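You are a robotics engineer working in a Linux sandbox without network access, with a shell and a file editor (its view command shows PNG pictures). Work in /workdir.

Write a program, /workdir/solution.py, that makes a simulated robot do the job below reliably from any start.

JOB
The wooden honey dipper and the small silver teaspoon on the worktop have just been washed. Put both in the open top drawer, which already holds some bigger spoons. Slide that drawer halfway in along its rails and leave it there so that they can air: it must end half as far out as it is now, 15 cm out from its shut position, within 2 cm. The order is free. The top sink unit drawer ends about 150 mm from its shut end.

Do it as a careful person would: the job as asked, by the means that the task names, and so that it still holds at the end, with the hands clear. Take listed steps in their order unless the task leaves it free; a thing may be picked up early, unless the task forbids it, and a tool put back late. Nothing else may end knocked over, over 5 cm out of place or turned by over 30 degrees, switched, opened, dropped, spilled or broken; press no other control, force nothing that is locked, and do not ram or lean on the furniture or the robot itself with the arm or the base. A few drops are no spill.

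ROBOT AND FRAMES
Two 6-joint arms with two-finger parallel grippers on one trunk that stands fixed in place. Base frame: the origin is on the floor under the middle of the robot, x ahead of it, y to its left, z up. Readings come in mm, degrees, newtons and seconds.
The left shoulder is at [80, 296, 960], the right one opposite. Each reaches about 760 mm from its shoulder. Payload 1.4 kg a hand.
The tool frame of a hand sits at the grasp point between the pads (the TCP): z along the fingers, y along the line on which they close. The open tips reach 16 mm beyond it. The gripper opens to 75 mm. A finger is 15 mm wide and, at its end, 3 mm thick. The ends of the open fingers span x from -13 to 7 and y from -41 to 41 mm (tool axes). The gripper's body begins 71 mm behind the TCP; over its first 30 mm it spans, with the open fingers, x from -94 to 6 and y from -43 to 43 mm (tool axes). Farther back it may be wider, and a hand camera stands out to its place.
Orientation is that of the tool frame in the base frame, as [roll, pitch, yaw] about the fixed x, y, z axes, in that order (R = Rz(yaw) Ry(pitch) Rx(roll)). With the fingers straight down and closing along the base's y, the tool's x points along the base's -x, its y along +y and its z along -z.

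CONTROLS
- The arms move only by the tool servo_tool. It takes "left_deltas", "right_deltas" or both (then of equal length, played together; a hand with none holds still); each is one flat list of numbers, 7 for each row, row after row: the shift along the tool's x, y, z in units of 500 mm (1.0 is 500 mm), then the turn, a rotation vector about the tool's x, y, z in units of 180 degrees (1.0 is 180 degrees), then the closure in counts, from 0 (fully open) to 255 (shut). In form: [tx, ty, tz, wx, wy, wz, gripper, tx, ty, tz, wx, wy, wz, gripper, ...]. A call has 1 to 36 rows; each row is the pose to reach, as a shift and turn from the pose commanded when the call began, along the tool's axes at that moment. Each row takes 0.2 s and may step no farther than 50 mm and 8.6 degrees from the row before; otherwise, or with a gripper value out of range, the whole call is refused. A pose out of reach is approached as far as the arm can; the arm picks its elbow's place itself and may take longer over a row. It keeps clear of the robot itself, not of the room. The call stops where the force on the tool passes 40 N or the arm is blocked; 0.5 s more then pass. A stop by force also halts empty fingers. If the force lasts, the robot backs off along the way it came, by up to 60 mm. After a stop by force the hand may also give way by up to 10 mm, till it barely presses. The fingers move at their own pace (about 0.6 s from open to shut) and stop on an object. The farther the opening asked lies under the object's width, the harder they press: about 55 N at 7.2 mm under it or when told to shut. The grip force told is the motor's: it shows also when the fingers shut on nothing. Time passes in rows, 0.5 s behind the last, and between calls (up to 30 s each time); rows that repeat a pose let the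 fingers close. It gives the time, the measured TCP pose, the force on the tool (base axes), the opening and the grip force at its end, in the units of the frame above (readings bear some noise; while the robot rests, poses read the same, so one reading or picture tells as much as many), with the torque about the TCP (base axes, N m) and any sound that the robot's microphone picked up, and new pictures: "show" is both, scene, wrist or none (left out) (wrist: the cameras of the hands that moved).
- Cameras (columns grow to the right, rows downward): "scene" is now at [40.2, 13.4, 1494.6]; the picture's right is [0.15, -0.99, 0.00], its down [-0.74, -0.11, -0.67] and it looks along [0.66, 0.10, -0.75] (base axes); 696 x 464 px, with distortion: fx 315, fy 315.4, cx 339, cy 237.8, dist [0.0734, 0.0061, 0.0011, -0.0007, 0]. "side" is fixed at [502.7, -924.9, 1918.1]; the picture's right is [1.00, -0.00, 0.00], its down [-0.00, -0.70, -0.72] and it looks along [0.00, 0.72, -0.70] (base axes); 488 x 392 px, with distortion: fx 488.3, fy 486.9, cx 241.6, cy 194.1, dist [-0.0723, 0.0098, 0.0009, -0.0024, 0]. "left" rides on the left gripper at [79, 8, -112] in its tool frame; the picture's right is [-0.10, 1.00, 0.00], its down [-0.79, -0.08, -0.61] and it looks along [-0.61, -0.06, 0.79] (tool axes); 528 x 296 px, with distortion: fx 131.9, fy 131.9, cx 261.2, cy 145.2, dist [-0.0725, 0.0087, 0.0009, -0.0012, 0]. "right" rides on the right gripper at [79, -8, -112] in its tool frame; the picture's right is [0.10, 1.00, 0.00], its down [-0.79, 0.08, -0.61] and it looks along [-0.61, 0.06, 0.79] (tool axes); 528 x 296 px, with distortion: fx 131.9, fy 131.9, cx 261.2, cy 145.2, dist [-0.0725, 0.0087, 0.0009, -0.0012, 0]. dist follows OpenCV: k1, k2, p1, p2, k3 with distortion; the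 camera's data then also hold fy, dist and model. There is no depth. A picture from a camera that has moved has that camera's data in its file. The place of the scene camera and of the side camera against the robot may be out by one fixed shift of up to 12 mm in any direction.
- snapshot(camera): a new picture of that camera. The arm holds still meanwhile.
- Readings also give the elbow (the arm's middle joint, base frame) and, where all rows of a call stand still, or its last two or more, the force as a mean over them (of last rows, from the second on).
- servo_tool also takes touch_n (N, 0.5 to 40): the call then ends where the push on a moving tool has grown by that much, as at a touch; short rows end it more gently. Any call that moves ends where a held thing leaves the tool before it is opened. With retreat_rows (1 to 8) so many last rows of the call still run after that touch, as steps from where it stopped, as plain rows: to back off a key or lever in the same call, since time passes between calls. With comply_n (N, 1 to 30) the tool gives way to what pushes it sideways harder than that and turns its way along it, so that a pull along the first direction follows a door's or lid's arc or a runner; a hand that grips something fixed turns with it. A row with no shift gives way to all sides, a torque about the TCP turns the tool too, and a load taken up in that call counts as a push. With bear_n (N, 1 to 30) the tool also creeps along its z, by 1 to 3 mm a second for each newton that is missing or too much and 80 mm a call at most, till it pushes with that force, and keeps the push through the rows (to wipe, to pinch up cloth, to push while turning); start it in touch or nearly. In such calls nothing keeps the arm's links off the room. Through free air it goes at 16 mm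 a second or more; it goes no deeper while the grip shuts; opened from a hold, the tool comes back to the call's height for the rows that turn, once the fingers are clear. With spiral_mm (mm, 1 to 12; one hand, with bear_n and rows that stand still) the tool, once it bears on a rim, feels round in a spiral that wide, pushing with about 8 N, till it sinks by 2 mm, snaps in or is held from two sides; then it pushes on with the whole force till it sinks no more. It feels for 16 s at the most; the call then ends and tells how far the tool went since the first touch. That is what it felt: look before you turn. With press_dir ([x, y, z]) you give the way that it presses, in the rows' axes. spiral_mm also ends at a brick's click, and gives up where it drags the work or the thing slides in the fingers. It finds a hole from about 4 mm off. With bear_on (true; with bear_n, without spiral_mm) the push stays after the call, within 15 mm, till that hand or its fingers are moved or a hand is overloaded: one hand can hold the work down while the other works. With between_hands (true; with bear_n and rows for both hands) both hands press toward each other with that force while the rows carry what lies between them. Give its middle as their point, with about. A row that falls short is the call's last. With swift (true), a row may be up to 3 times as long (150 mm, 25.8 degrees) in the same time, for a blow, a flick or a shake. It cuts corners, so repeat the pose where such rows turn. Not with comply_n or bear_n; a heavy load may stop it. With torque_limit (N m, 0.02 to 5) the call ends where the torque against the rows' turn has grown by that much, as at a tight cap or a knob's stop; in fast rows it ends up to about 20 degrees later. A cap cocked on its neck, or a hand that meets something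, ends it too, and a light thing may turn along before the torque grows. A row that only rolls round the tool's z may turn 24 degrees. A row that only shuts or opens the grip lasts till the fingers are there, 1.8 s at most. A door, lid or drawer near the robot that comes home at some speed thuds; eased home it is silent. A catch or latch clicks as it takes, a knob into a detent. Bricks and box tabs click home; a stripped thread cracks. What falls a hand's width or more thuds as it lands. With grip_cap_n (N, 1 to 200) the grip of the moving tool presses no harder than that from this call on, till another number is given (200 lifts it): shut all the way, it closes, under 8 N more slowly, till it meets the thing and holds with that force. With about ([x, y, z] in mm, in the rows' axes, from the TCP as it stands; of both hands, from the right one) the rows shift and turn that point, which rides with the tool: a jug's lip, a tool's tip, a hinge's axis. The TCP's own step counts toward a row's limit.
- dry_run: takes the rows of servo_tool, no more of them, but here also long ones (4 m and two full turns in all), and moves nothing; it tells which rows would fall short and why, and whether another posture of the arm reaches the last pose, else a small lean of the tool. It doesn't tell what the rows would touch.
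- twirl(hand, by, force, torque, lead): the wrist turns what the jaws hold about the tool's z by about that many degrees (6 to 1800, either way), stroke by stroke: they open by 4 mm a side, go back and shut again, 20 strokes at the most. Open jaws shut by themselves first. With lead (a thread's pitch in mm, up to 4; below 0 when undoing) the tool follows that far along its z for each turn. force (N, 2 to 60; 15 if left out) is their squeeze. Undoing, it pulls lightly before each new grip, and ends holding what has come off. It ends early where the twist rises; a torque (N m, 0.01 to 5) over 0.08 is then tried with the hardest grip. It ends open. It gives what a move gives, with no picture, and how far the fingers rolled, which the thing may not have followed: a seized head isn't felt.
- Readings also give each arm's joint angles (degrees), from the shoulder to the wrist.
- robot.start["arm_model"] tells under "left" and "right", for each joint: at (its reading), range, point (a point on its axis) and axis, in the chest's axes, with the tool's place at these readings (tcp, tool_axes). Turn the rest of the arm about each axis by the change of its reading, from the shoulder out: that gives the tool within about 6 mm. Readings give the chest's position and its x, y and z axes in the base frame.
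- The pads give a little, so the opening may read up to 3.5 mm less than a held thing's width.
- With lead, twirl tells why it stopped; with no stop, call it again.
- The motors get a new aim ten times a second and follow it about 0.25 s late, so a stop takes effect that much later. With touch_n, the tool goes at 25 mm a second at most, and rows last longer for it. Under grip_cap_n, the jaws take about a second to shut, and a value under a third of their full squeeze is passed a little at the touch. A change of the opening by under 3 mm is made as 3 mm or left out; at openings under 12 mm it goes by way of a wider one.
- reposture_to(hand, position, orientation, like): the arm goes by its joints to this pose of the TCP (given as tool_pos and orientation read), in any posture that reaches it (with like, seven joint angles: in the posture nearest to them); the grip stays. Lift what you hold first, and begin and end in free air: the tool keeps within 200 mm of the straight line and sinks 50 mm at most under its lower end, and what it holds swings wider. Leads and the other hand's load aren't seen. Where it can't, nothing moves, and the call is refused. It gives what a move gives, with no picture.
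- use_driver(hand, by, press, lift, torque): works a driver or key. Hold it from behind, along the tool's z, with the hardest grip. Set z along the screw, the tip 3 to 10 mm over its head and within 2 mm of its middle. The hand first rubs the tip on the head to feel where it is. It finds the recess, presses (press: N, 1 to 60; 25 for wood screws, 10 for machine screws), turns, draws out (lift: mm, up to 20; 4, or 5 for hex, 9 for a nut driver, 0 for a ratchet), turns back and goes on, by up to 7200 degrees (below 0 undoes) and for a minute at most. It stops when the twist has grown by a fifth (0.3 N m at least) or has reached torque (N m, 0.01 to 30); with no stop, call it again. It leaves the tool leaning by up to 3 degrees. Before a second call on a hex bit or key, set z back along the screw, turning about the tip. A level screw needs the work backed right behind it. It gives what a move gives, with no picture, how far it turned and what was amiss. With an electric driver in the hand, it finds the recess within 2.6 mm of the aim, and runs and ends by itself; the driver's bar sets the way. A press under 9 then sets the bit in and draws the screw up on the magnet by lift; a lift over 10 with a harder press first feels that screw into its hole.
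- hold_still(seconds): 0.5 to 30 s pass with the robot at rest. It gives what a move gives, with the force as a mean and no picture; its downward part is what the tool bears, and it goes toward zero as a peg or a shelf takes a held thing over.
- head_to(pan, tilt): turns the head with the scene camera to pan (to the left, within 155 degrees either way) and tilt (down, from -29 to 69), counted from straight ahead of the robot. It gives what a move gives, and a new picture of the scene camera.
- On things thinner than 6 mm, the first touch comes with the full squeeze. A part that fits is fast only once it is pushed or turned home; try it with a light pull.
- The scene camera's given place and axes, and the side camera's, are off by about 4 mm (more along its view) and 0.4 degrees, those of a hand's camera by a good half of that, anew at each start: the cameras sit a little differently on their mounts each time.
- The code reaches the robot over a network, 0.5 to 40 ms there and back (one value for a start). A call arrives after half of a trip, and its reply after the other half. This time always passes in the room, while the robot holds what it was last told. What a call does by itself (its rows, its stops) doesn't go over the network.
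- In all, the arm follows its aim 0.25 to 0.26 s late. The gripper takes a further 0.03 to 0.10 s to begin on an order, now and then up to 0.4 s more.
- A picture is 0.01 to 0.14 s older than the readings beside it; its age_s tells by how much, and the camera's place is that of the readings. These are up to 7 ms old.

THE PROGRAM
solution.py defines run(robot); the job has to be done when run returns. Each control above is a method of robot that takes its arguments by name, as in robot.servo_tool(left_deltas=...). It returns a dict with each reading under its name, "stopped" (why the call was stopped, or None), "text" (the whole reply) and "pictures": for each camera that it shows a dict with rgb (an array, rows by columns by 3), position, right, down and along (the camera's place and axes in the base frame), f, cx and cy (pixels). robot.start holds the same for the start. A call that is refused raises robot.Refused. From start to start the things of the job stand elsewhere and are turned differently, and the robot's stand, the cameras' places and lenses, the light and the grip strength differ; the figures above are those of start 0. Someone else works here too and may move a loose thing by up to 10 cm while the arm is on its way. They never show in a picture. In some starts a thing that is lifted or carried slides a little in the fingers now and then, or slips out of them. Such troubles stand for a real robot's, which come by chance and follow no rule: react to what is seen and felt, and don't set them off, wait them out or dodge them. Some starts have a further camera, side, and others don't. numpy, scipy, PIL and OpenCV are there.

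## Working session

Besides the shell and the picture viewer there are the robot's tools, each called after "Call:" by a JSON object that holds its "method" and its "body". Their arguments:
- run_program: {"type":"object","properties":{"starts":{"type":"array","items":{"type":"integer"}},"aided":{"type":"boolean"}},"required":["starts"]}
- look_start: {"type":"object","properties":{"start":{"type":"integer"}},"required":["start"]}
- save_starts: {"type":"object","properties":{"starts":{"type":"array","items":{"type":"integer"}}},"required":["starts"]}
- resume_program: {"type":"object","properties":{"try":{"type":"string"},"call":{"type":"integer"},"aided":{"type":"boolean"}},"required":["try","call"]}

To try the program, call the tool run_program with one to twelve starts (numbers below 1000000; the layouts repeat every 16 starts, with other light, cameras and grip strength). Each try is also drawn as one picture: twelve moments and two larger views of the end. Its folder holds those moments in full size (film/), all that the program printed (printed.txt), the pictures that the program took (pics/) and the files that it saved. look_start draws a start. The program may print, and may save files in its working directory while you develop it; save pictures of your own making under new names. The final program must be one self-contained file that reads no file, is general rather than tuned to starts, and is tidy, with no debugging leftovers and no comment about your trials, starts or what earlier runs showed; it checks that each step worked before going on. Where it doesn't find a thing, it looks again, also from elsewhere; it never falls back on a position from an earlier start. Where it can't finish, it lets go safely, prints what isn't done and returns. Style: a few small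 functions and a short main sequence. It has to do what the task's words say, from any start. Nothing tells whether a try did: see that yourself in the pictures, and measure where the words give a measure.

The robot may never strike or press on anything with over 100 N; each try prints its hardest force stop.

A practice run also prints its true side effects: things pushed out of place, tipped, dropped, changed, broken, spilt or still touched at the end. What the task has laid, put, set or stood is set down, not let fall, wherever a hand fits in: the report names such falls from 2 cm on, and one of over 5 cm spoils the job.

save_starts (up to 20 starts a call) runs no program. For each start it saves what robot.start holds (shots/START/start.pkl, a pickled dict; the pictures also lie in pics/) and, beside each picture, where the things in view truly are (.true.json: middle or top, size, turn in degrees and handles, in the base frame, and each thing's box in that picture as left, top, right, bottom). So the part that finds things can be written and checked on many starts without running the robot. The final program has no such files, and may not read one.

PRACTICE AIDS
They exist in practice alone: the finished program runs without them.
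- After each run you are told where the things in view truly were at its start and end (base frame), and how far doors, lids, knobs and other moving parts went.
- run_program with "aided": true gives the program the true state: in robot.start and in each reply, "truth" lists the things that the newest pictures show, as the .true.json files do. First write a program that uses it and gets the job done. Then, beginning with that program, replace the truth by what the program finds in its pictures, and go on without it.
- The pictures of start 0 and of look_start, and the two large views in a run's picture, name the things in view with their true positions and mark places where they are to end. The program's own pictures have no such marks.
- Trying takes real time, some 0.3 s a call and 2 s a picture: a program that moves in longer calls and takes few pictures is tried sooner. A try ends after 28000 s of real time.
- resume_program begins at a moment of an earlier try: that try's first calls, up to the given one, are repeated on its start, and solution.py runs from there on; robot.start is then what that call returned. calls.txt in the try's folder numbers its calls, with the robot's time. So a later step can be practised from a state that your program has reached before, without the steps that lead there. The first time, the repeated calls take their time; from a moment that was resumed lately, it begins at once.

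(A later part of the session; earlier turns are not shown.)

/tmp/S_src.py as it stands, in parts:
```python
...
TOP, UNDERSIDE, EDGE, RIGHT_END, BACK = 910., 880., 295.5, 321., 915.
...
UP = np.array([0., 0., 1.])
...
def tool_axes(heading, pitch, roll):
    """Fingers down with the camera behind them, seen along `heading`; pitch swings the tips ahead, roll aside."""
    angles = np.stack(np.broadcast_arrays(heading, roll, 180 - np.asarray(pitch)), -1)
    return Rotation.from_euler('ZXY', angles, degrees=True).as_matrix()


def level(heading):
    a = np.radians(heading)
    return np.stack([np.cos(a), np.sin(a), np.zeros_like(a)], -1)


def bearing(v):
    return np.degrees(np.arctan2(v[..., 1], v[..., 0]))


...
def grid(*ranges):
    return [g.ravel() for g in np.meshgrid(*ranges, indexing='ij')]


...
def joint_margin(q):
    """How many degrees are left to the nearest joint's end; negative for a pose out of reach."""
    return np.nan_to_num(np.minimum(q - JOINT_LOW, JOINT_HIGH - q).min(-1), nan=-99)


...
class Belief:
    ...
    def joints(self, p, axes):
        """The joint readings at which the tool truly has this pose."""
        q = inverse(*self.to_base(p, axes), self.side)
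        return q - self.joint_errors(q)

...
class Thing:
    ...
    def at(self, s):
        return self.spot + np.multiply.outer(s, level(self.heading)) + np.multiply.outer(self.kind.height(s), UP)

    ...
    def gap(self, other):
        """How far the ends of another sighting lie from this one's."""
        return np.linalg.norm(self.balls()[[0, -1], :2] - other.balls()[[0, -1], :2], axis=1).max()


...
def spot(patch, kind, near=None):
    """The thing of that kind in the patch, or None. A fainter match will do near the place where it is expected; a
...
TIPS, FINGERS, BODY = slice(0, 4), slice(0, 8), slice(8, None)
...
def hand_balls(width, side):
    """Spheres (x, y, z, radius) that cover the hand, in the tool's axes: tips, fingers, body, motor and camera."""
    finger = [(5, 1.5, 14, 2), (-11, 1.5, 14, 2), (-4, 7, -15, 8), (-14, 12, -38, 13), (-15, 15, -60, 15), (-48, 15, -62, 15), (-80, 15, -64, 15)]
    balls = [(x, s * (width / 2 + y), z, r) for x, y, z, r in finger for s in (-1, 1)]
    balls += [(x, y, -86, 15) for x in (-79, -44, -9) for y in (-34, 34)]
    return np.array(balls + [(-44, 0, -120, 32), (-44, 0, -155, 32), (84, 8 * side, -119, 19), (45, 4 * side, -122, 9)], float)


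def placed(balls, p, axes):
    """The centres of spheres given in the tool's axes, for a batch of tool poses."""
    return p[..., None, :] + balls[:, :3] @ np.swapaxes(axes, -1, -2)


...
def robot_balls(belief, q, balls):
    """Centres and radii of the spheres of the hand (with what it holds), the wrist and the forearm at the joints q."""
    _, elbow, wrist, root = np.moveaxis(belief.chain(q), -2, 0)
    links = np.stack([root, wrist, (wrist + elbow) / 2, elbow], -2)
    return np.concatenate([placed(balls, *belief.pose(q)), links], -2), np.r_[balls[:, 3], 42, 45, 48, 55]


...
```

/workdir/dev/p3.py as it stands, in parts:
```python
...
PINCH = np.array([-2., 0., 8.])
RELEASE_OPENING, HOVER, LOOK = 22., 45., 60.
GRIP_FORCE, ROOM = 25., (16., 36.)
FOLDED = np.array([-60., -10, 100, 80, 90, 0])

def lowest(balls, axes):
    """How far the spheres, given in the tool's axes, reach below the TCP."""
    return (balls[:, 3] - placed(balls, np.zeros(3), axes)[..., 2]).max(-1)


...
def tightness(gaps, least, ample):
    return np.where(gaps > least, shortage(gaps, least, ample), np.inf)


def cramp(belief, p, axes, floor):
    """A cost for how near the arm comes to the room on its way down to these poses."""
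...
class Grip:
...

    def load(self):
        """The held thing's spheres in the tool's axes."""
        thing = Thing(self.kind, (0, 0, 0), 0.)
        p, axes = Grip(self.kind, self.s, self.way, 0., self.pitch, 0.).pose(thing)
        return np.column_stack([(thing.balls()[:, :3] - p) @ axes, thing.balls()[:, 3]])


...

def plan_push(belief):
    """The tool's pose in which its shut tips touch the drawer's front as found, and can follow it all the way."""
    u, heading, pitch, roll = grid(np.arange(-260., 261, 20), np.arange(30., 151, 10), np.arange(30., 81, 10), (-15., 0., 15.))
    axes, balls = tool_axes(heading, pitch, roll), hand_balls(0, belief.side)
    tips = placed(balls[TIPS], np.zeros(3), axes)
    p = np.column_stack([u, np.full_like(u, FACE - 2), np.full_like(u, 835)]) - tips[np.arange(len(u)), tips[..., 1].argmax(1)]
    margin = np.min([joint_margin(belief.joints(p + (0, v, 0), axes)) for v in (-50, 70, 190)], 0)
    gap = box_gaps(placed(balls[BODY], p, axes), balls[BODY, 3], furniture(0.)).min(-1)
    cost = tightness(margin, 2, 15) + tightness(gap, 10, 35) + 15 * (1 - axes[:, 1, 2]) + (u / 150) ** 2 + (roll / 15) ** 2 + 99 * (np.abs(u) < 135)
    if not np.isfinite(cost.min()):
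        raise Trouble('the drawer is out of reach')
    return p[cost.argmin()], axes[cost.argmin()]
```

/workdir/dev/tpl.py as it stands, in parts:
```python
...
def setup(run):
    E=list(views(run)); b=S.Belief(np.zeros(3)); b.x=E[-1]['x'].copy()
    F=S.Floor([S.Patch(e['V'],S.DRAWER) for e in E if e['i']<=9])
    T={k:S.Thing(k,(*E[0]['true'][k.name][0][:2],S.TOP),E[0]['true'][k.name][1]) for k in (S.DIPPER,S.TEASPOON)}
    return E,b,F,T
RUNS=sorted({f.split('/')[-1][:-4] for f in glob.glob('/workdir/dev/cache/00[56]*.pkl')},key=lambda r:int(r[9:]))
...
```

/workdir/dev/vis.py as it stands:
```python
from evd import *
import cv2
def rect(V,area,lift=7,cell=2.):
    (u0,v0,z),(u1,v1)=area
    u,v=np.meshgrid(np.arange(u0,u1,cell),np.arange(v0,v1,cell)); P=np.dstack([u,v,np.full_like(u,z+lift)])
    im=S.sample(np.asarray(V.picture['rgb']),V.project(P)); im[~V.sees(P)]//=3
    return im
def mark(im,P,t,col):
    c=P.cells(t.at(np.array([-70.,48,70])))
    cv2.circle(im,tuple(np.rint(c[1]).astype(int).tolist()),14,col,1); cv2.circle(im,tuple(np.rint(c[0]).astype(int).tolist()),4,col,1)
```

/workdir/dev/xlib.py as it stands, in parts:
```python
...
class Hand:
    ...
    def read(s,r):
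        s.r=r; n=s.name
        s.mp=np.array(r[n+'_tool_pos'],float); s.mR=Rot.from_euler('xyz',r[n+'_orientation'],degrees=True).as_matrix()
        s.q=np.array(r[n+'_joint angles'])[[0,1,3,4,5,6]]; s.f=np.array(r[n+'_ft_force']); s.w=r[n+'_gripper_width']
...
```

```bash
cd /workdir && python3 dev/sum.py '015_*'; sed -n 1,70p runs/015_start55/notes.txt | cut -c1-220; cat /tmp/tpl.out
```

```text
015_start55: hW0.88 tW0.95
  [12] hon (-105,402,307) c72 s-5 k9 p35 r55 hW1.04 >(-103,397,309) z13/-13 w0.0 !![19] the honey dipper is not in the hand hW0.87
  [24] hon (-98,409,309) c73 s-5 k0 p30 r60 hW0.96 >(-98,406,310) z11/-13 w0.0 !![31] the honey dipper is not in the hand hW0.85
  [36] hon (-93,412,301) c87 s-25 k9 p30 r60 hW0.83 >(-97,417,129)
  [38] hon (-97,417,129) c77 s10 k9 p40 r60 hW0.88 >(-98,417,129) z14/-13 w0.0 !![45] the honey dipper is not in the hand hW0.87
  [50] hon (-90,414,298) c116 s-58 k-9 p30 r-60 fit0.0 hW0.78 >(-99,427,298)
  [52] hon (-99,427,298) c109 s-45 k-9 p30 r-60 fit0.0 hW0.81 >(-100,425,299) z13/-13 w0.0 !![59] the honey dipper is not in the hand hW0.87
  [64] hon (-90,414,298) c116 s-58 k-9 p30 r-60 fit0.0 hW0.75 >(-104,432,299)
  [66] hon (-104,432,299) c95 s-25 k-9 p30 r-60 fit0.0 hW0.99 >(-93,416,299)
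  [68] hon (-93,416,299) c102 s-45 k9 p25 r60 hW0.76 >(-85,406,302) z14/-12 w0.3 !![74] the honey dipper is not in the hand hW0.86
  [79] hon (-90,414,298) c116 s-58 k-9 p30 r-60 fit0.0 hW0.78 >(-103,433,298)
  [81] hon (-103,433,298) c97 s-25 k-9 p30 r-60 fit0.0 hW0.91 >(-94,422,300)
  [83] hon (-94,422,300) c109 s-45 k-9 p25 r-60 fit0.0 hW0.88 >(-94,421,300) z14/-13 w0.0 !![90] the honey dipper is not in the hand hW0.86
  [95] hon (-90,414,298) c116 s-58 k-9 p30 r-60 fit0.0 hW0.78 >(-98,426,300) z14/-13 w0.0 !![102] the honey dipper is not in the hand hW0.86
  [107] hon (-90,414,298) c116 s-58 k-9 p30 r-60 fit0.0 hW0.84 >(-97,426,298) z14/-13 w0.0 !![114] the honey dipper is not in the hand
  [118] tea (-352,378,14) c10 s-5 k0 p20 r5 tW0.93 >(-353,379,13) z-1/-13 w5.6 !![129] (row 7 the held thing left the tool tW0.93
  [133] tea (-369,370,11) c9 s-5 k0 p20 r0 tW0.87 >(-371,370,10) z-3/-12 w5.6 w5.6 lay c9 (-60,170,300) w5.6 z8/-4 w5.6 tD0.46 hW0.86 tW0.42
  [157] hon (-90,414,298) c106 s-58 k-9 p30 r-60 fit0.0 hW0.74 >(-100,428,300)
  [159] hon (-100,428,300) c98 s-45 k-9 p25 r-60 fit0.0 hW0.74 >(-105,433,298) z12/-13 w0.0 !![167] the honey dipper is not in the hand hW0.87
  [172] hon (-90,414,298) c106 s-58 k-9 p30 r-60 fit0.0 hW0.72 >(-102,429,298)
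  [174] hon (-102,429,298) c99 s-25 k-9 p30 r-60 fit0.0 hW0.95 >(-96,420,301)
  [176] hon (-96,420,301) c91 s-25 k9 p25 r60 hW0.67 >(-98,423,126)
  [178] hon (-98,423,126) c81 s10 k9 p35 r60 hW0.76 >(-96,423,126) z12/-13 w0.0 !![186] the honey dipper is not in the hand hW0.86 !![191] the honey dipper is out of reach
  push 101 145 149 149
[3] unit [104. 104. 104. 104.  36.  36.]
[6] learn 136 0.74 [-0.7] [-0. -0. -0. -0. -0. -0.]
[6]   spot honey dipper 910.0 [(0.88, ([-105. ,  401.7]), (306.75)), (0.67, ([-105. ,  400.7]), (134.75))]
[6]   spot teaspoon 910.0 [(0.95, ([-352.3,  378.1]), (14.0)), (0.56, ([-347.8,  378.9]), (201.25))]
[8] learn 84 0.66 [-1.1] [-0.7 -0.2  0.2 -1.  -2.  -0.5]
[10] learn 82 0.71 [-0.4] [-0.8  0.   0.2 -1.4 -2.5 -0.7]
[12] learn 66 0.54 [-0.7] [-0.8  0.   0.4 -1.4 -2.6 -0.7]
[12] grip honey dipper [-105.   401.7  910. ] 306.75 71.8 {'s': -5, 'way': 1, 'skew': 9, 'pitch': 35, 'roll': 55, 'opening': 40, 'sink': 16}
[14] learn 35 0.58 [-0.9] [-0.7 -0.3  0.7 -1.3 -2.6 -0.5]
[14]   spot honey dipper 910.0 [(1.04, ([-102.9,  396.7]), (309.25)), (0.81, ([-112.5,  407.4]), (133.5))]
[14] seen [-102.9  396.7  910. ] 309.25
[15]   lower 30 [-16.8  -2.4  30.2] 18.0
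[16]   lower 15 [-8.4 -0.6 16.6] 2.5
[17]   lower 7 [-6.2  0.5 12.8] -7.4
[18]   lower 2 [-3.8  0.4 12.6] -13.2
[19] width 0.0
[19] TROUBLE the honey dipper is not in the hand
[24] learn 136 0.74 [-0.9] [-0.7 -0.4  0.7 -1.3 -2.6 -0.5]
[24]   spot honey dipper 910.0 [(0.87, ([-98.3, 408.9]), (308.75)), (0.7, ([-96.8, 406.9]), (137.25))]
[24] grip honey dipper [-98.3 408.9 910. ] 308.75 72.8 {'s': -5, 'way': 1, 'skew': 0, 'pitch': 30, 'roll': 60, 'opening': 36, 'sink': 16}
[26] learn 29 0.55 [-0.9] [-0.7 -0.3  0.7 -1.3 -2.6 -0.4]
[26]   spot honey dipper 910.0 [(0.96, ([-98.5, 406.3]), (309.5)), (0.93, ([-91.7, 399.2]), (310.5))]
[26] seen [-98.5 406.3 910. ] 309.5
[27]   lower 30 [-20.8  -2.9  21.2] 7.8
[28]   lower 15 [-9.5 -1.2 16.6] 1.1
[29]   lower 7 [-4.4  0.2 10.9] -8.8
[30]   lower 2 [-3.7  0.6 10.9] -13.0
[31] width 0.0
[31] TROUBLE the honey dipper is not in the hand
[36] learn 136 0.73 [-0.9] [-0.7 -0.3  0.7 -1.3 -2.6 -0.4]
[36]   spot honey dipper 910.0 [(0.85, ([-92.7, 411.8]), (301.25)), (0.67, ([-93.1, 412. ]), (130.0))]
[36] grip honey dipper [-92.7 411.8 910. ] 301.25 86.6 {'s': -25, 'way': 1, 'skew': 9, 'pitch': 30, 'roll': 60, 'opening': 40, 'sink': 17}
[38] learn 31 0.5 [-0.9] [-0.7 -0.3  0.7 -1.3 -2.6 -0.4]
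[38]   spot honey dipper 910.0 [(0.83, ([-97.4, 416.8]), (129.25)), (0.73, ([-84.7, 401.1]), (306.0))]
[38] seen [-97.4 416.8 910. ] 129.25
[38] grip honey dipper [-97.4 416.8 910. ] 129.25 77.2 {'s': 10, 'way': -1, 'skew': 9, 'pitch': 40, 'roll': 60, 'opening': 40, 'sink': 17}
[40] learn 26 0.55 [-0.9] [-0.7 -0.4  0.7 -1.3 -2.6 -0.4]
[40]   spot honey dipper 910.0 [(0.88, ([-98. , 417.3]), (128.75)), (0.79, ([-104.2,  425.9]), (302.75))]
[40] seen [-98.  417.3 910. ] 128.75
[41]   lower 30 [-23.3  -2.3  25.2] 10.4
[42]   lower 15 [-11.5  -0.2  15. ] -0.3
[43]   lower 7 [-5.9  0.5 13.1] -8.6
[44]   lower 2 [-5.3  0.1 13.8] -13.0
[45] width 0.0
[45] TROUBLE the honey dipper is not in the hand
[50] learn 136 0.73 [-0.9] [-0.7 -0.4  0.7 -1.3 -2.6 -0.4]
[50]   spot honey dipper 910.0 [(0.87, ([-90.3, 414.4]), (298.0)), (0.66, ([-89.5, 413.5]), (126.75))]
[50] grip honey dipper [-90.3 414.4 910. ] 298.0 115.8 {'s': -58, 'way': -1, 'skew': -9, 'pitch': 30, 'roll': -60, 'opening': 40, 'sink': 17}
[52] learn 1 0.0 [-0.9] [-0.7 -0.4  0.7 -1.3 -2.6 -0.4]
[52]   spot honey dipper 910.0 [(0.78, ([-98.7, 427.2]), (298.5)), (0.63, ([-86.9, 408. ]), (127.25))]
[52] seen [-98.7 427.2 910. ] 298.5
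[52] grip honey dipper [-98.7 427.2 910. ] 298.5 109.2 {'s': -45, 'way': -1, 'skew': -9, 'pitch': 30, 'roll': -60, 'opening': 40, 'sink': 17}
[54] learn 1 0.0 [-0.9] [-0.7 -0.4  0.7 -1.3 -2.6 -0.4]
[54]   spot honey dipper 910.0 [(0.81, ([-100.5,  424.6]), (299.25)), (0.62, ([-88.2, 406. ]), (127.25))]
[54] seen [-100.5  424.6  910. ] 299.25
[55]   lower 30 [-13.1 -16.2  27.6] 15.4
[56]   lower 15 [-6.7 -7.4 16.3] 2.2
[57]   lower 7 [ 0.2 -3.4 14.3] -7.4
[58]   lower 2 [ 0.1 -3.5 12.9] -12.9
[59] width 0.0
[59] TROUBLE the honey dipper is not in the hand
[64] learn 136 0.73 [-0.9] [-0.7 -0.4  0.7 -1.3 -2.6 -0.4]
[64]   spot honey dipper 910.0 [(0.87, ([-90.3, 414.4]), (298.0)), (0.66, ([-89.8, 413.4]), (126.0))]
[64] grip honey dipper [-90.3 414.4 910. ] 298.0 115.8 {'s': -58, 'way': -1, 'skew': -9, 'pitch': 30, 'roll': -60, 'opening': 40, 'sink': 17}
[66] learn 1 0.0 [-0.9] [-0.7 -0.4  0.7 -1.3 -2.6 -0.4]
[66]   spot honey dipper 910.0 [(0.75, ([-104.5,  431.6]), (299.25)), (0.6, ([-85.5, 403.7]), (129.5))]
[66] seen [-104.5  431.6  910. ] 299.25
[66] grip honey dipper [-104.5  431.6  910. ] 299.25 94.7 {'s': -25, 'way': -1, 'skew': -9, 'pitch': 30, 'roll': -60, 'opening': 40, 'sink': 17}
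[68] learn 1 0.0 [-0.9] [-0.7 -0.4  0.7 -1.3 -2.6 -0.4]
[68]   spot honey dipper 910.0 [(0.99, ([-93.2, 415.6]), (299.25)), (0.62, ([-89.5, 403.9]), (122.75))]
0 honey g=4.2 s 10 w -1 sk 18 p 35 r -5 q4 49| 3.8+9.9 [-60. 210.] 225 r -22 q4 39 8s  ||  teasp g=0.7 s -5 w 1 sk 0 p -10 r -5 q4 75| 4.4+8.4 [-168.  170.] 270 r 15 q4 47 6s
1 honey g=4.8 s 10 w -1 sk 18 p 40 r 5 q4 53| 4.9+10.3 [-60. 210.] 225 r -30 q4 41 10s  ||  teasp g=2.4 s -5 w -1 sk 9 p 30 r 5 q4 56| 12.9+2.4 [-60. 130.] 210 r -38 q4 37 6s
2 honey g=5.3 s 10 w -1 sk 18 p 45 r 0 q4 43| 9.4+8.6 [-24. 170.] 135 r 45 q4 40 8s  ||  teasp g=2.6 s -5 w 1 sk 0 p 40 r 0 q4 68| 3.4+3.0 [-60. 150.] 315 r 30 q4 42 5s
3 honey g=2.0 s 10 w 1 sk 0 p 35 r 0 q4 79| 0.7+2.8 [-12. 150.] 30 r -15 q4 45 6s  ||  teasp g=1.0 s -5 w 1 sk 0 p 25 r 0 q4 104| 0.2+0.6 [-60. 190.] 45 r -7 q4 48 3s
4 honey g=8.6 s 10 w -1 sk -27 p -20 r 10 q4 54| 0.5+3.7 [-72. 190.] 75 r 7 q4 45 9s  ||  teasp g=1.6 s -5 w -1 sk -9 p -15 r 5 q4 72| 1.9+0.1 [-12. 190.] 75 r 22 q4 41 6s
5 honey g=2.0 s 10 w -1 sk 0 p 35 r 0 q4 71| 6.6+10.2 [-24. 170.] 135 r 45 q4 41 7s  ||  teasp g=4.6 s 8 w -1 sk 0 p 40 r 0 q4 51| 3.0+3.0 [-60. 150.] 135 r 30 q4 50 3s
6 honey g=3.9 s -5 w 1 sk -9 p 40 r 0 q4 52| 3.3+17.8 [-72. 150.] 315 r 30 q4 46 11s  ||  teasp g=4.6 s -5 w -1 sk -18 p 40 r -5 q4 59| 16.9+3.0 [-36. 170.] 135 r 45 q4 41 6s
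7 honey g=14.1 s 10 w -1 sk -18 p 50 r -15 q4 41| 7.2+10.9 [-60. 210.] 225 r -30 q4 38 9s  ||  teasp g=2.6 s -5 w 1 sk 0 p 40 r 0 q4 88| 17.7+1.7 [-48. 150.] 30 r -30 q4 40 7s
8 honey g=0.0 s 10 w -1 sk 0 p 5 r 0 q4 110| 0.0+0.8 [-60. 190.] 240 r -0 q4 105 4s  ||  teasp g=0.5 s -5 w -1 sk 0 p 0 r 5 q4 93| 0.0+0.0 [ 48. 170.] 270 r -0 q4 65 2s
9 honey g=13.6 s 10 w -1 sk -18 p 45 r -15 q4 44| 5.3+12.5 [-60. 150.] 135 r 30 q4 39 11s  ||  teasp g=2.7 s 8 w -1 sk 0 p 10 r 5 q4 70| 8.2+6.8 [-168.  150.] 90 r 15 q4 41 7s
10 honey g=6.3 s 10 w -1 sk -18 p 40 r 0 q4 59| 0.2+3.7 [  0. 170.] 210 r -8 q4 41 4s  ||  teasp g=2.0 s -5 w 1 sk 0 p 35 r 0 q4 79| 0.2+0.6 [-48. 210.] 45 r -7 q4 48 3s
11 honey g=0.1 s 10 w 1 sk 0 p 5 r 0 q4 101| 0.1+0.4 [ 36. 170.] 75 r -0 q4 67 4s  ||  teasp g=0.2 s -5 w 1 sk 0 p 5 r 0 q4 94| 0.2+0.0 [-72. 190.] 90 r 0 q4 108 2s
12 honey g=1.0 s 10 w -1 sk 0 p 25 r 0 q4 64| 0.7+4.6 [-48. 150.] 210 r -15 q4 41 8s  ||  teasp g=2.6 s -5 w -1 sk 0 p 40 r 0 q4 53| 0.0+1.0 [-36. 210.] 210 r 0 q4 42 2s
13 honey g=1.0 s 10 w -1 sk 0 p 25 r 0 q4 107| 0.0+0.7 [-48. 210.] 225 r 0 q4 125 3s  ||  teasp g=0.0 s -5 w 1 sk 0 p 0 r 0 q4 102| 0.1+0.1 [ 36. 170.] 75 r 0 q4 74 2s
14 honey g=1.4 s 10 w 1 sk 0 p 30 r 0 q4 76| 0.2+4.2 [-48. 150.] 30 r -7 q4 43 7s  ||  teasp g=2.0 s -5 w -1 sk 0 p 35 r 0 q4 60| 0.0+1.3 [-60. 210.] 225 r 0 q4 49 4s
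15 honey g=4.9 s 10 w 1 sk 18 p 40 r 5 q4 65| 0.0+8.6 [-36. 210.] 30 r 0 q4 42 8s  ||  teasp g=6.5 s -5 w 1 sk -27 p 40 r -5 q4 56| 0.2+1.2 [-12. 170.] 30 r -7 q4 47 3s
```

View /workdir/runs/015_start55/film.png

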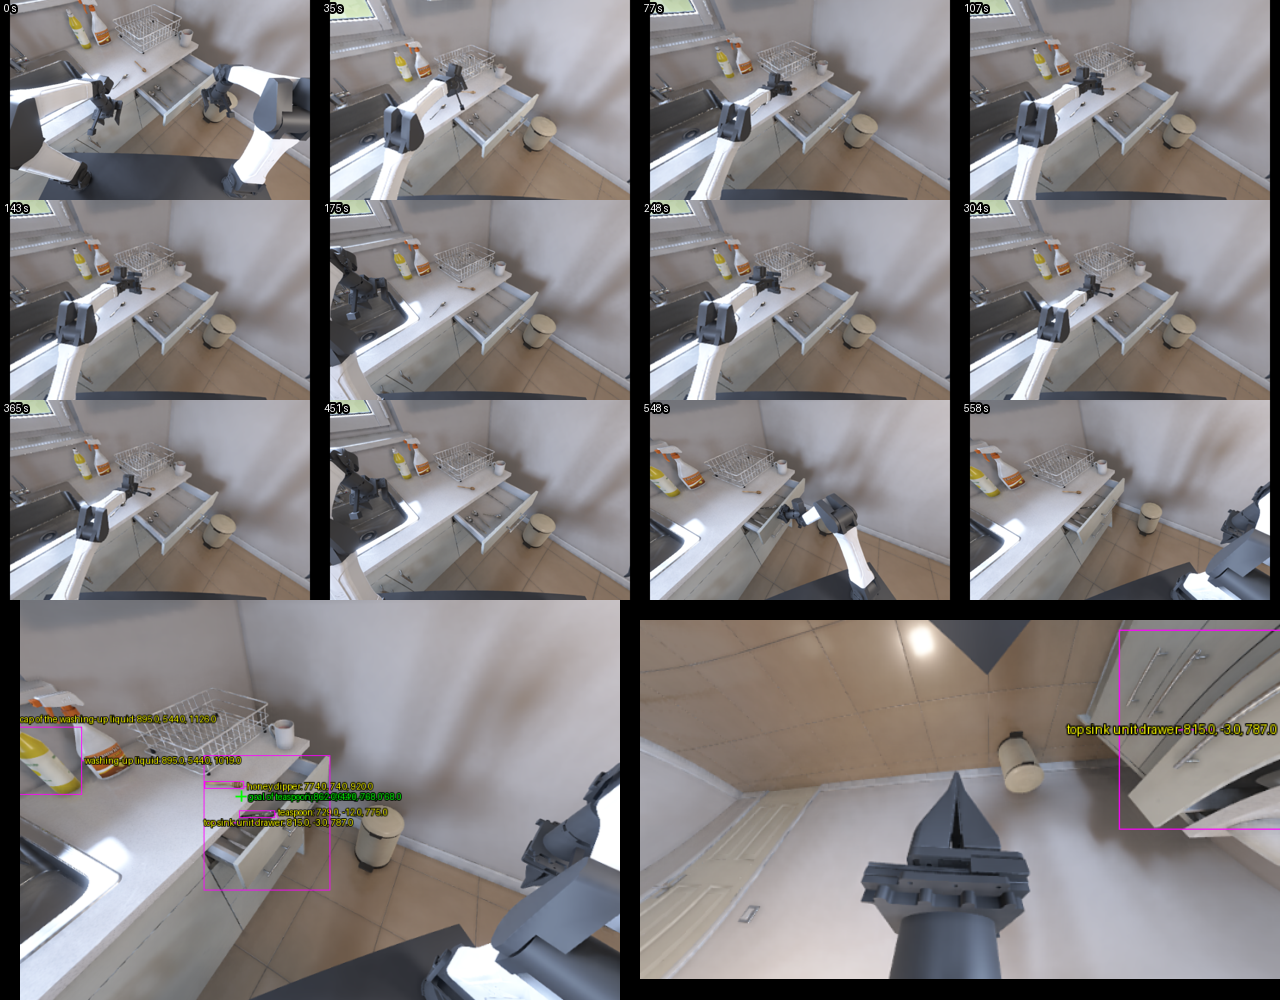

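```bash
cd /workdir && ls -lt dev/old | head; ls runs/014_start55; grep -n "def grips" -A28 runs/014_start55/solution.py 2>/dev/null | head -80; cat dev/tpl.py; cat dev/mods.py
```

```text
total 60
-rw-r--r-- 1 agent agent 14495 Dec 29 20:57 p4.py
-rw-r--r-- 1 agent agent  7778 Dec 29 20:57 p3.py
-rw-r--r-- 1 agent agent 15985 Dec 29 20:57 p2.py
-rw-r--r-- 1 agent agent 18507 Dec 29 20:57 p1.py
calls.txt
film
film.png
log.pkl
notes.txt
pics
printed.txt
solution.py
734:def grips(belief, thing, others, floor):
735-    """The grips that the arm can take on the thing, as (cost, Grip), the best first; `others` are spheres to avoid."""
736-    k, *angles = grid(range(len(thing.kind.grips)), (-1, 1), np.arange(-54., 55, 9), np.arange(-30., 51, 5), np.arange(-20., 21, 5))
737-    s, cost = np.array(thing.kind.grips, float)[k].T
738-    every = Grip(thing.kind, s, *angles)
739-    p, axes = every.pose(thing)
740-    cost = cost + strain(belief, p, axes) + (every.skew / 16) ** 2 + (every.pitch / 25) ** 2 + (every.drop / 2) ** 2
741-    fits = np.nonzero(np.isfinite(cost) & (every.opening < 90) & (every.drop < 10))[0]
742-    fits = fits[np.argsort(cost[fits])[:2500]]
743-    if not len(fits):
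744-        return []
745-    balls = hand_balls(50, belief.side)
746-    centres = placed(balls, p[fits], axes[fits])
747-    tips = centres[:, TIPS]
748-    catches = (tips[..., 1] < EDGE + 6) & (tips[..., 2] < tips[..., 2].min(1, keepdims=True) + 2)
749-    cost = cost[fits] + cramp(belief, p[fits], axes[fits], 50, floor) + 6 * catches.any(1)
750-    cost += shortage(ball_gaps(centres, balls[:, 3], others).min(-1), -6, 10)
751-    return [(cost[i], Grip(thing.kind, s[fits[i]], *(a[fits[i]] for a in angles))) for i in np.argsort(cost) if np.isfinite(cost[i])]
752-
753-
754-def berths(belief, floor):
755-    """Places (u, v, heading, cost) in the drawer's open part, not too far from the arm, where a thing has most room."""
756-    u, v, heading = grid(np.arange(-228., 229, 12), np.arange(90., 271, 20), np.arange(0., 360, 15))
757-    line = np.column_stack([u, v, u * 0])[:, None] + np.linspace(-62, 62, 9)[:, None] * level(heading)[:, None]
758-    walls = np.min([INNER - np.abs(line[..., 0]), line[..., 1] - FACE_INNER, EDGE - line[..., 1]], (0, 2)) - 4
759-    cost = shortage(np.minimum(floor.room(line).min(1), walls), *ROOM) + 2 * (1 - np.abs(np.sin(np.radians(heading))))
760-    fits = (walls > ROOM[0]) & (np.linalg.norm(line[:, 4] - belief.foot(), axis=1) < 740)
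761-    return np.column_stack([u, v, heading, cost])[fits][np.argsort(cost[fits])[:900]]
762-
from vis import *
def setup(run):
    E=list(views(run)); b=S.Belief(np.zeros(3)); b.x=E[-1]['x'].copy()
    F=S.Floor([S.Patch(e['V'],S.DRAWER) for e in E if e['i']<=9])
    T={k:S.Thing(k,(*E[0]['true'][k.name][0][:2],S.TOP),E[0]['true'][k.name][1]) for k in (S.DIPPER,S.TEASPOON)}
    return E,b,F,T
RUNS=sorted({f.split('/')[-1][:-4] for f in glob.glob('/workdir/dev/cache/00[56]*.pkl')},key=lambda r:int(r[9:]))
def plan(b,F,T,verbose=True):
    j=S.Job.__new__(S.Job); j.belief,j.floor,j.things=b,F,dict(T); out=[]
    for k in (S.DIPPER,S.TEASPOON):
        t0=time.time(); j.things.pop(k)
        try: g,pl=j.choose_grip(T[k])
        except S.Trouble as e: out.append(f'{k.name[:5]} NONE'); j.things[k]=None; continue
        kk,c,p,ax=S.layings(b,g,pl,F); i=c.argmin(); t=S.Thing(k,(*pl[kk[i],:2],S.FLOOR),pl[kk[i],2]); F.add(t); j.things[k]=t
        G=[cc for cc,gg in S.grips(b,T[k],(),F) if vars(gg)==vars(g)]
        out.append(f"{k.name[:5]} g={G[0] if G else -1:.1f} s {g.s:.0f} w {g.way} sk {g.skew:.0f} p {g.pitch:.0f} r {g.roll:.0f} q4 {b.joints(*g.pose(T[k]))[2]:.0f}| {c[i]-pl[kk[i],3]:.1f}+{pl[kk[i],3]:.1f} {t.spot[:2]} {t.heading:.0f} r {np.degrees(np.arcsin(ax[i][2,1])):.0f} q4 {b.joints(p[i],ax[i])[2]:.0f} {time.time()-t0:.0f}s")
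    return out
if __name__=='__main__':
  for run in RUNS:
    E,b,F,T=setup(run); print(run[9:],'  ||  '.join(plan(b,F,T)))
import sys,types
sys.path.insert(0,'/workdir/dev')
import glob
S=types.ModuleType('S'); sys.modules['S']=S
src=''.join(open(f).read() for f in sorted(glob.glob('/workdir/dev/p[0-9].py')))
open('/tmp/S_src.py','w').write(src)
S.note=lambda *a:None
exec(compile(src,'/tmp/S_src.py','exec'),S.__dict__)
```

```bash
cd /workdir && cat dev/p1.py dev/p2.py dev/p3.py dev/p4.py dev/dbg.py > /tmp/new.py; diff runs/014_start55/solution.py /tmp/new.py
```

```text
697c697
< def cramp(belief, p, axes, opening, floor):
---
> def cramp(belief, p, axes, floor):
700c700
<     centres, radii = robot_balls(belief, q, hand_balls(opening, belief.side))
---
>     centres, radii = robot_balls(belief, q, hand_balls(RELEASE_OPENING, belief.side))
718c718
<         self.drop = self.opening / 2 * np.sin(np.radians(np.abs(roll)))
---
>         self.sink = self.opening / 2 * np.sin(np.radians(np.abs(roll)))
721c721
<         """The tool's pose in which its shut tips are just down on the surface under the thing."""
---
>         """The tool's pose in which its tips, shut on the thing, are just down on the surface under it."""
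723,725c723,726
<         p = thing.at(self.s) - axes @ PINCH
<         p[..., 2] = thing.spot[2] + lowest(hand_balls(4, 1)[TIPS], axes)
<         return p, axes
---
>         p, across = thing.at(self.s) + 3 * UP - axes @ PINCH, axes[..., 1]
>         height = thing.spot[2] + lowest(hand_balls(0, 1)[TIPS], axes) + self.kind.half_width(self.s) * np.abs(across[..., 2])
>         steep = UP - across * across[..., 2:]
>         return p + steep * ((height - p[..., 2]) / steep[..., 2])[..., None], axes
736c737,738
<     k, *angles = grid(range(len(thing.kind.grips)), (-1, 1), np.arange(-54., 55, 9), np.arange(-30., 51, 5), np.arange(-20., 21, 5))
---
>     skews, pitches, rolls = np.arange(-54., 55, 9), np.arange(-30., 51, 5), np.arange(-60., 61, 5)
>     k, *angles = grid(range(len(thing.kind.grips)), (-1, 1), skews, pitches, rolls)
740,741c742,743
<     cost = cost + strain(belief, p, axes) + (every.skew / 16) ** 2 + (every.pitch / 25) ** 2 + (every.drop / 2) ** 2
<     fits = np.nonzero(np.isfinite(cost) & (every.opening < 90) & (every.drop < 10))[0]
---
>     cost = cost + strain(belief, p, axes) + (every.skew / 16) ** 2 + (every.pitch / 25) ** 2 + np.minimum(every.sink ** 2 / 4, 2.5 * every.sink)
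>     fits = np.nonzero(np.isfinite(cost) & (every.opening < 90) & (every.sink < 19))[0]
749c751
<     cost = cost[fits] + cramp(belief, p[fits], axes[fits], 50, floor) + 6 * catches.any(1)
---
>     cost = cost[fits] + cramp(belief, p[fits], axes[fits], floor) + 6 * catches.any(1)
773c775
<     cost = cost[fits] + cramp(belief, p[fits], axes[fits], RELEASE_OPENING, floor)
---
>     cost = cost[fits] + cramp(belief, p[fits], axes[fits], floor)
1003,1005c1005,1006
<             self.arm.nudge(self.belief.joints(raised(p, axes, height), axes), 10.)
<             note('  lower', height, self.belief.pose(self.arm.now.q)[0] - p, round(self.belief.pose(self.arm.aimed())[0][2] - p[2], 1))
<             if self.belief.pose(self.arm.aimed())[0][2] < p[2] - press:
---
>             now, aim = (self.belief.pose(q)[0][2] - p[2] for q in (self.arm.now.q, self.arm.aimed()))
>             if aim < -press:
1006a1008,1009
>             self.arm.nudge(self.belief.joints(raised(p, axes, max(height, now - aim - press - 2)), axes), 10.)
>             note('  lower', height, self.belief.pose(self.arm.now.q)[0] - p, round(self.belief.pose(self.arm.aimed())[0][2] - p[2], 1))
1021c1024
<         self.lower(*pose, 9.)
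---
>         self.lower(*pose, 11.)
```

```bash
cd /workdir && cp dev/p3.py dev/old/p3_rolled.py && python3 - <<'EOF'
s=open('dev/p3.py').read()
s=s.replace("def cramp(belief, p, axes, floor):","def cramp(belief, p, axes, opening, floor):")
s=s.replace("robot_balls(belief, q, hand_balls(RELEASE_OPENING, belief.side))","robot_balls(belief, q, hand_balls(opening, belief.side))")
a=s.index('        """The tool\'s pose in which its tips, shut on'); b=s.index("    def load(self):")
s=s[:a]+'''        """The tool's pose in which its shut tips are just down on the surface under the thing."""
        axes = tool_axes(thing.heading + 90 * (1 - self.way) + self.skew, self.pitch, self.roll)
        p = thing.at(self.s) - axes @ PINCH
        p[..., 2] = thing.spot[2] + lowest(hand_balls(4, 1)[TIPS], axes)
        return p, axes

'''+s[b:]
s=s.replace("np.arange(-60., 61, 5)\n    k, *angles","np.arange(-20., 21, 5)\n    k, *angles")
s=s.replace("np.minimum(every.sink ** 2 / 4, 2.5 * every.sink)","(every.sink / 2) ** 2").replace("every.sink < 19","every.sink < 10")
s=s.replace("cramp(belief, p[fits], axes[fits], floor) + 6","cramp(belief, p[fits], axes[fits], 50, floor) + 6")
s=s.replace("cost = cost[fits] + cramp(belief, p[fits], axes[fits], floor)\n    return k","cost = cost[fits] + cramp(belief, p[fits], axes[fits], RELEASE_OPENING, floor)\n    return k")
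s=s.replace('''def plan_push(belief):''','''def plan_rake(belief, thing):
    """For a thing too far to grip: the pose of the flat, shut hand with its tips just beyond the thing, and the
    stroke that draws it towards the free part of the worktop."""
    s, heading, pitch, roll = grid(np.arange(-60., 61, 15), np.arange(-90., 181, 10), np.arange(0., 61, 10), np.arange(-65., 66, 5))
    axes, balls = tool_axes(heading, pitch, roll), hand_balls(0, belief.side)
    way = level(bearing(FREE_SPOT - thing.spot))
    p = thing.at(s) - 14 * way - axes @ balls[TIPS, :3].mean(0)
    p[:, 2] = TOP + 3 + lowest(balls[TIPS], axes)
    margin = np.min([joint_margin(belief.joints(p + shift, axes)) for shift in (0, HOVER * UP, RAKE * way)], 0)
    centres = placed(balls, p, axes)
    cost = tightness(margin, 0, 4) + tightness(centres[:, BODY, 2].min(1) - TOP, 0, 1) + (s / 20) ** 2
    return p, axes, cost


def plan_push(belief):''')
s=s.replace("FOLDED = np.array","FREE_SPOT, RAKE = np.array([-330., 400, TOP]), 70.\nFOLDED = np.array")
open('dev/p3.py','w').write(s)
EOF
cat > /tmp/rk.py <<'EOF'
from tpl import *
E,b,F,T=setup([r for r in RUNS if r.endswith('start7')][0])
print(b.foot())
side=b.side
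balls=S.hand_balls(0,side)
foot=b.foot()
# max reach of tips on the worktop for the shut hand, per clearance of the body
heading,pitch,roll=S.grid(np.arange(-90.,181,5),np.arange(-30.,71,5),np.arange(-70.,71,5))
axes=S.tool_axes(heading,pitch,roll)
d=S.level(27.)
for R in range(660,790,10):
    p=foot+R*d-axes@balls[S.TIPS,:3].mean(0); p[:,2]=S.TOP+3+S.lowest(balls[S.TIPS],axes)
    m=np.min([S.joint_margin(b.joints(p+sh,axes)) for sh in (0,45*S.UP,-70*d)],0)
    c=S.placed(balls,p,axes); gap=(c[...,2]-balls[:,3]-S.TOP)
    g=gap[:,S.BODY].min(1); gf=gap[:,4:8].min(1)
    ok=m>0
    if not ok.any(): print(R,'none'); continue
    i=np.argmax(np.where(ok,np.minimum(g,25)+np.minimum(m,4),-999))
    print(R,heading[i],pitch[i],roll[i],'body',g[i].round(1),'fing',gf[i].round(1),'m',m[i].round(1),b.joints(p[i],axes[i]).round(), 'slope',np.degrees(np.arcsin(-axes[i][2,2])).round())
EOF
cd dev && PYTHONPATH=.:$PYTHONPATH python3 /tmp/rk.py
```

```text
[-753.1   74.7    0. ]
660 -90.0 -15.0 40.0 body 25.4 fing 16.3 m 5.1 [  21.   52.   57.   30.   91. -108.] slope 48.0
670 -90.0 -15.0 40.0 body 25.4 fing 16.3 m 5.0 [  21.   55.   51.   33.   91. -108.] slope 48.0
680 -90.0 -10.0 45.0 body 26.3 fing 14.2 m 4.8 [  19.   55.   53.   28.   84. -108.] slope 44.0
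690 -90.0 -5.0 50.0 body 25.3 fing 11.7 m 4.6 [  17.   56.   54.   23.   76. -108.] slope 40.0
700 -50.0 30.0 50.0 body 25.3 fing 11.8 m 4.6 [ 16.  59.  49.  20.  70. -83.] slope 34.0
710 -35.0 35.0 50.0 body 22.9 fing 11.4 m 5.1 [ 18.  60.  49.  15.  80. -72.] slope 32.0
720 -25.0 40.0 50.0 body 20.1 fing 10.8 m 1.7 [ 19.  62.  46.  13.  85. -66.] slope 29.0
730 -30.0 40.0 55.0 body 12.5 fing 8.6 m 5.9 [ 18.  63.  48.   7.  81. -71.] slope 26.0
740 -25.0 45.0 55.0 body 9.6 fing 7.9 m 1.4 [ 18.  66.  44.   6.  81. -69.] slope 24.0
750 -25.0 45.0 60.0 body 2.2 fing 5.7 m 2.8 [ 19.  67.  44.   1.  82. -71.] slope 21.0
760 -15.0 55.0 60.0 body -3.7 fing 4.2 m 1.6 [ 19.  70.  42.  -4.  82. -68.] slope 17.0
770 -15.0 60.0 65.0 body -13.2 fing 0.4 m 1.9 [ 18.  73.  41. -10.  78. -71.] slope 12.0
780 -5.0 70.0 70.0 body -24.3 fing -5.7 m 0.9 [ 18.  78.  37. -17.  79. -73.] slope 7.0
```

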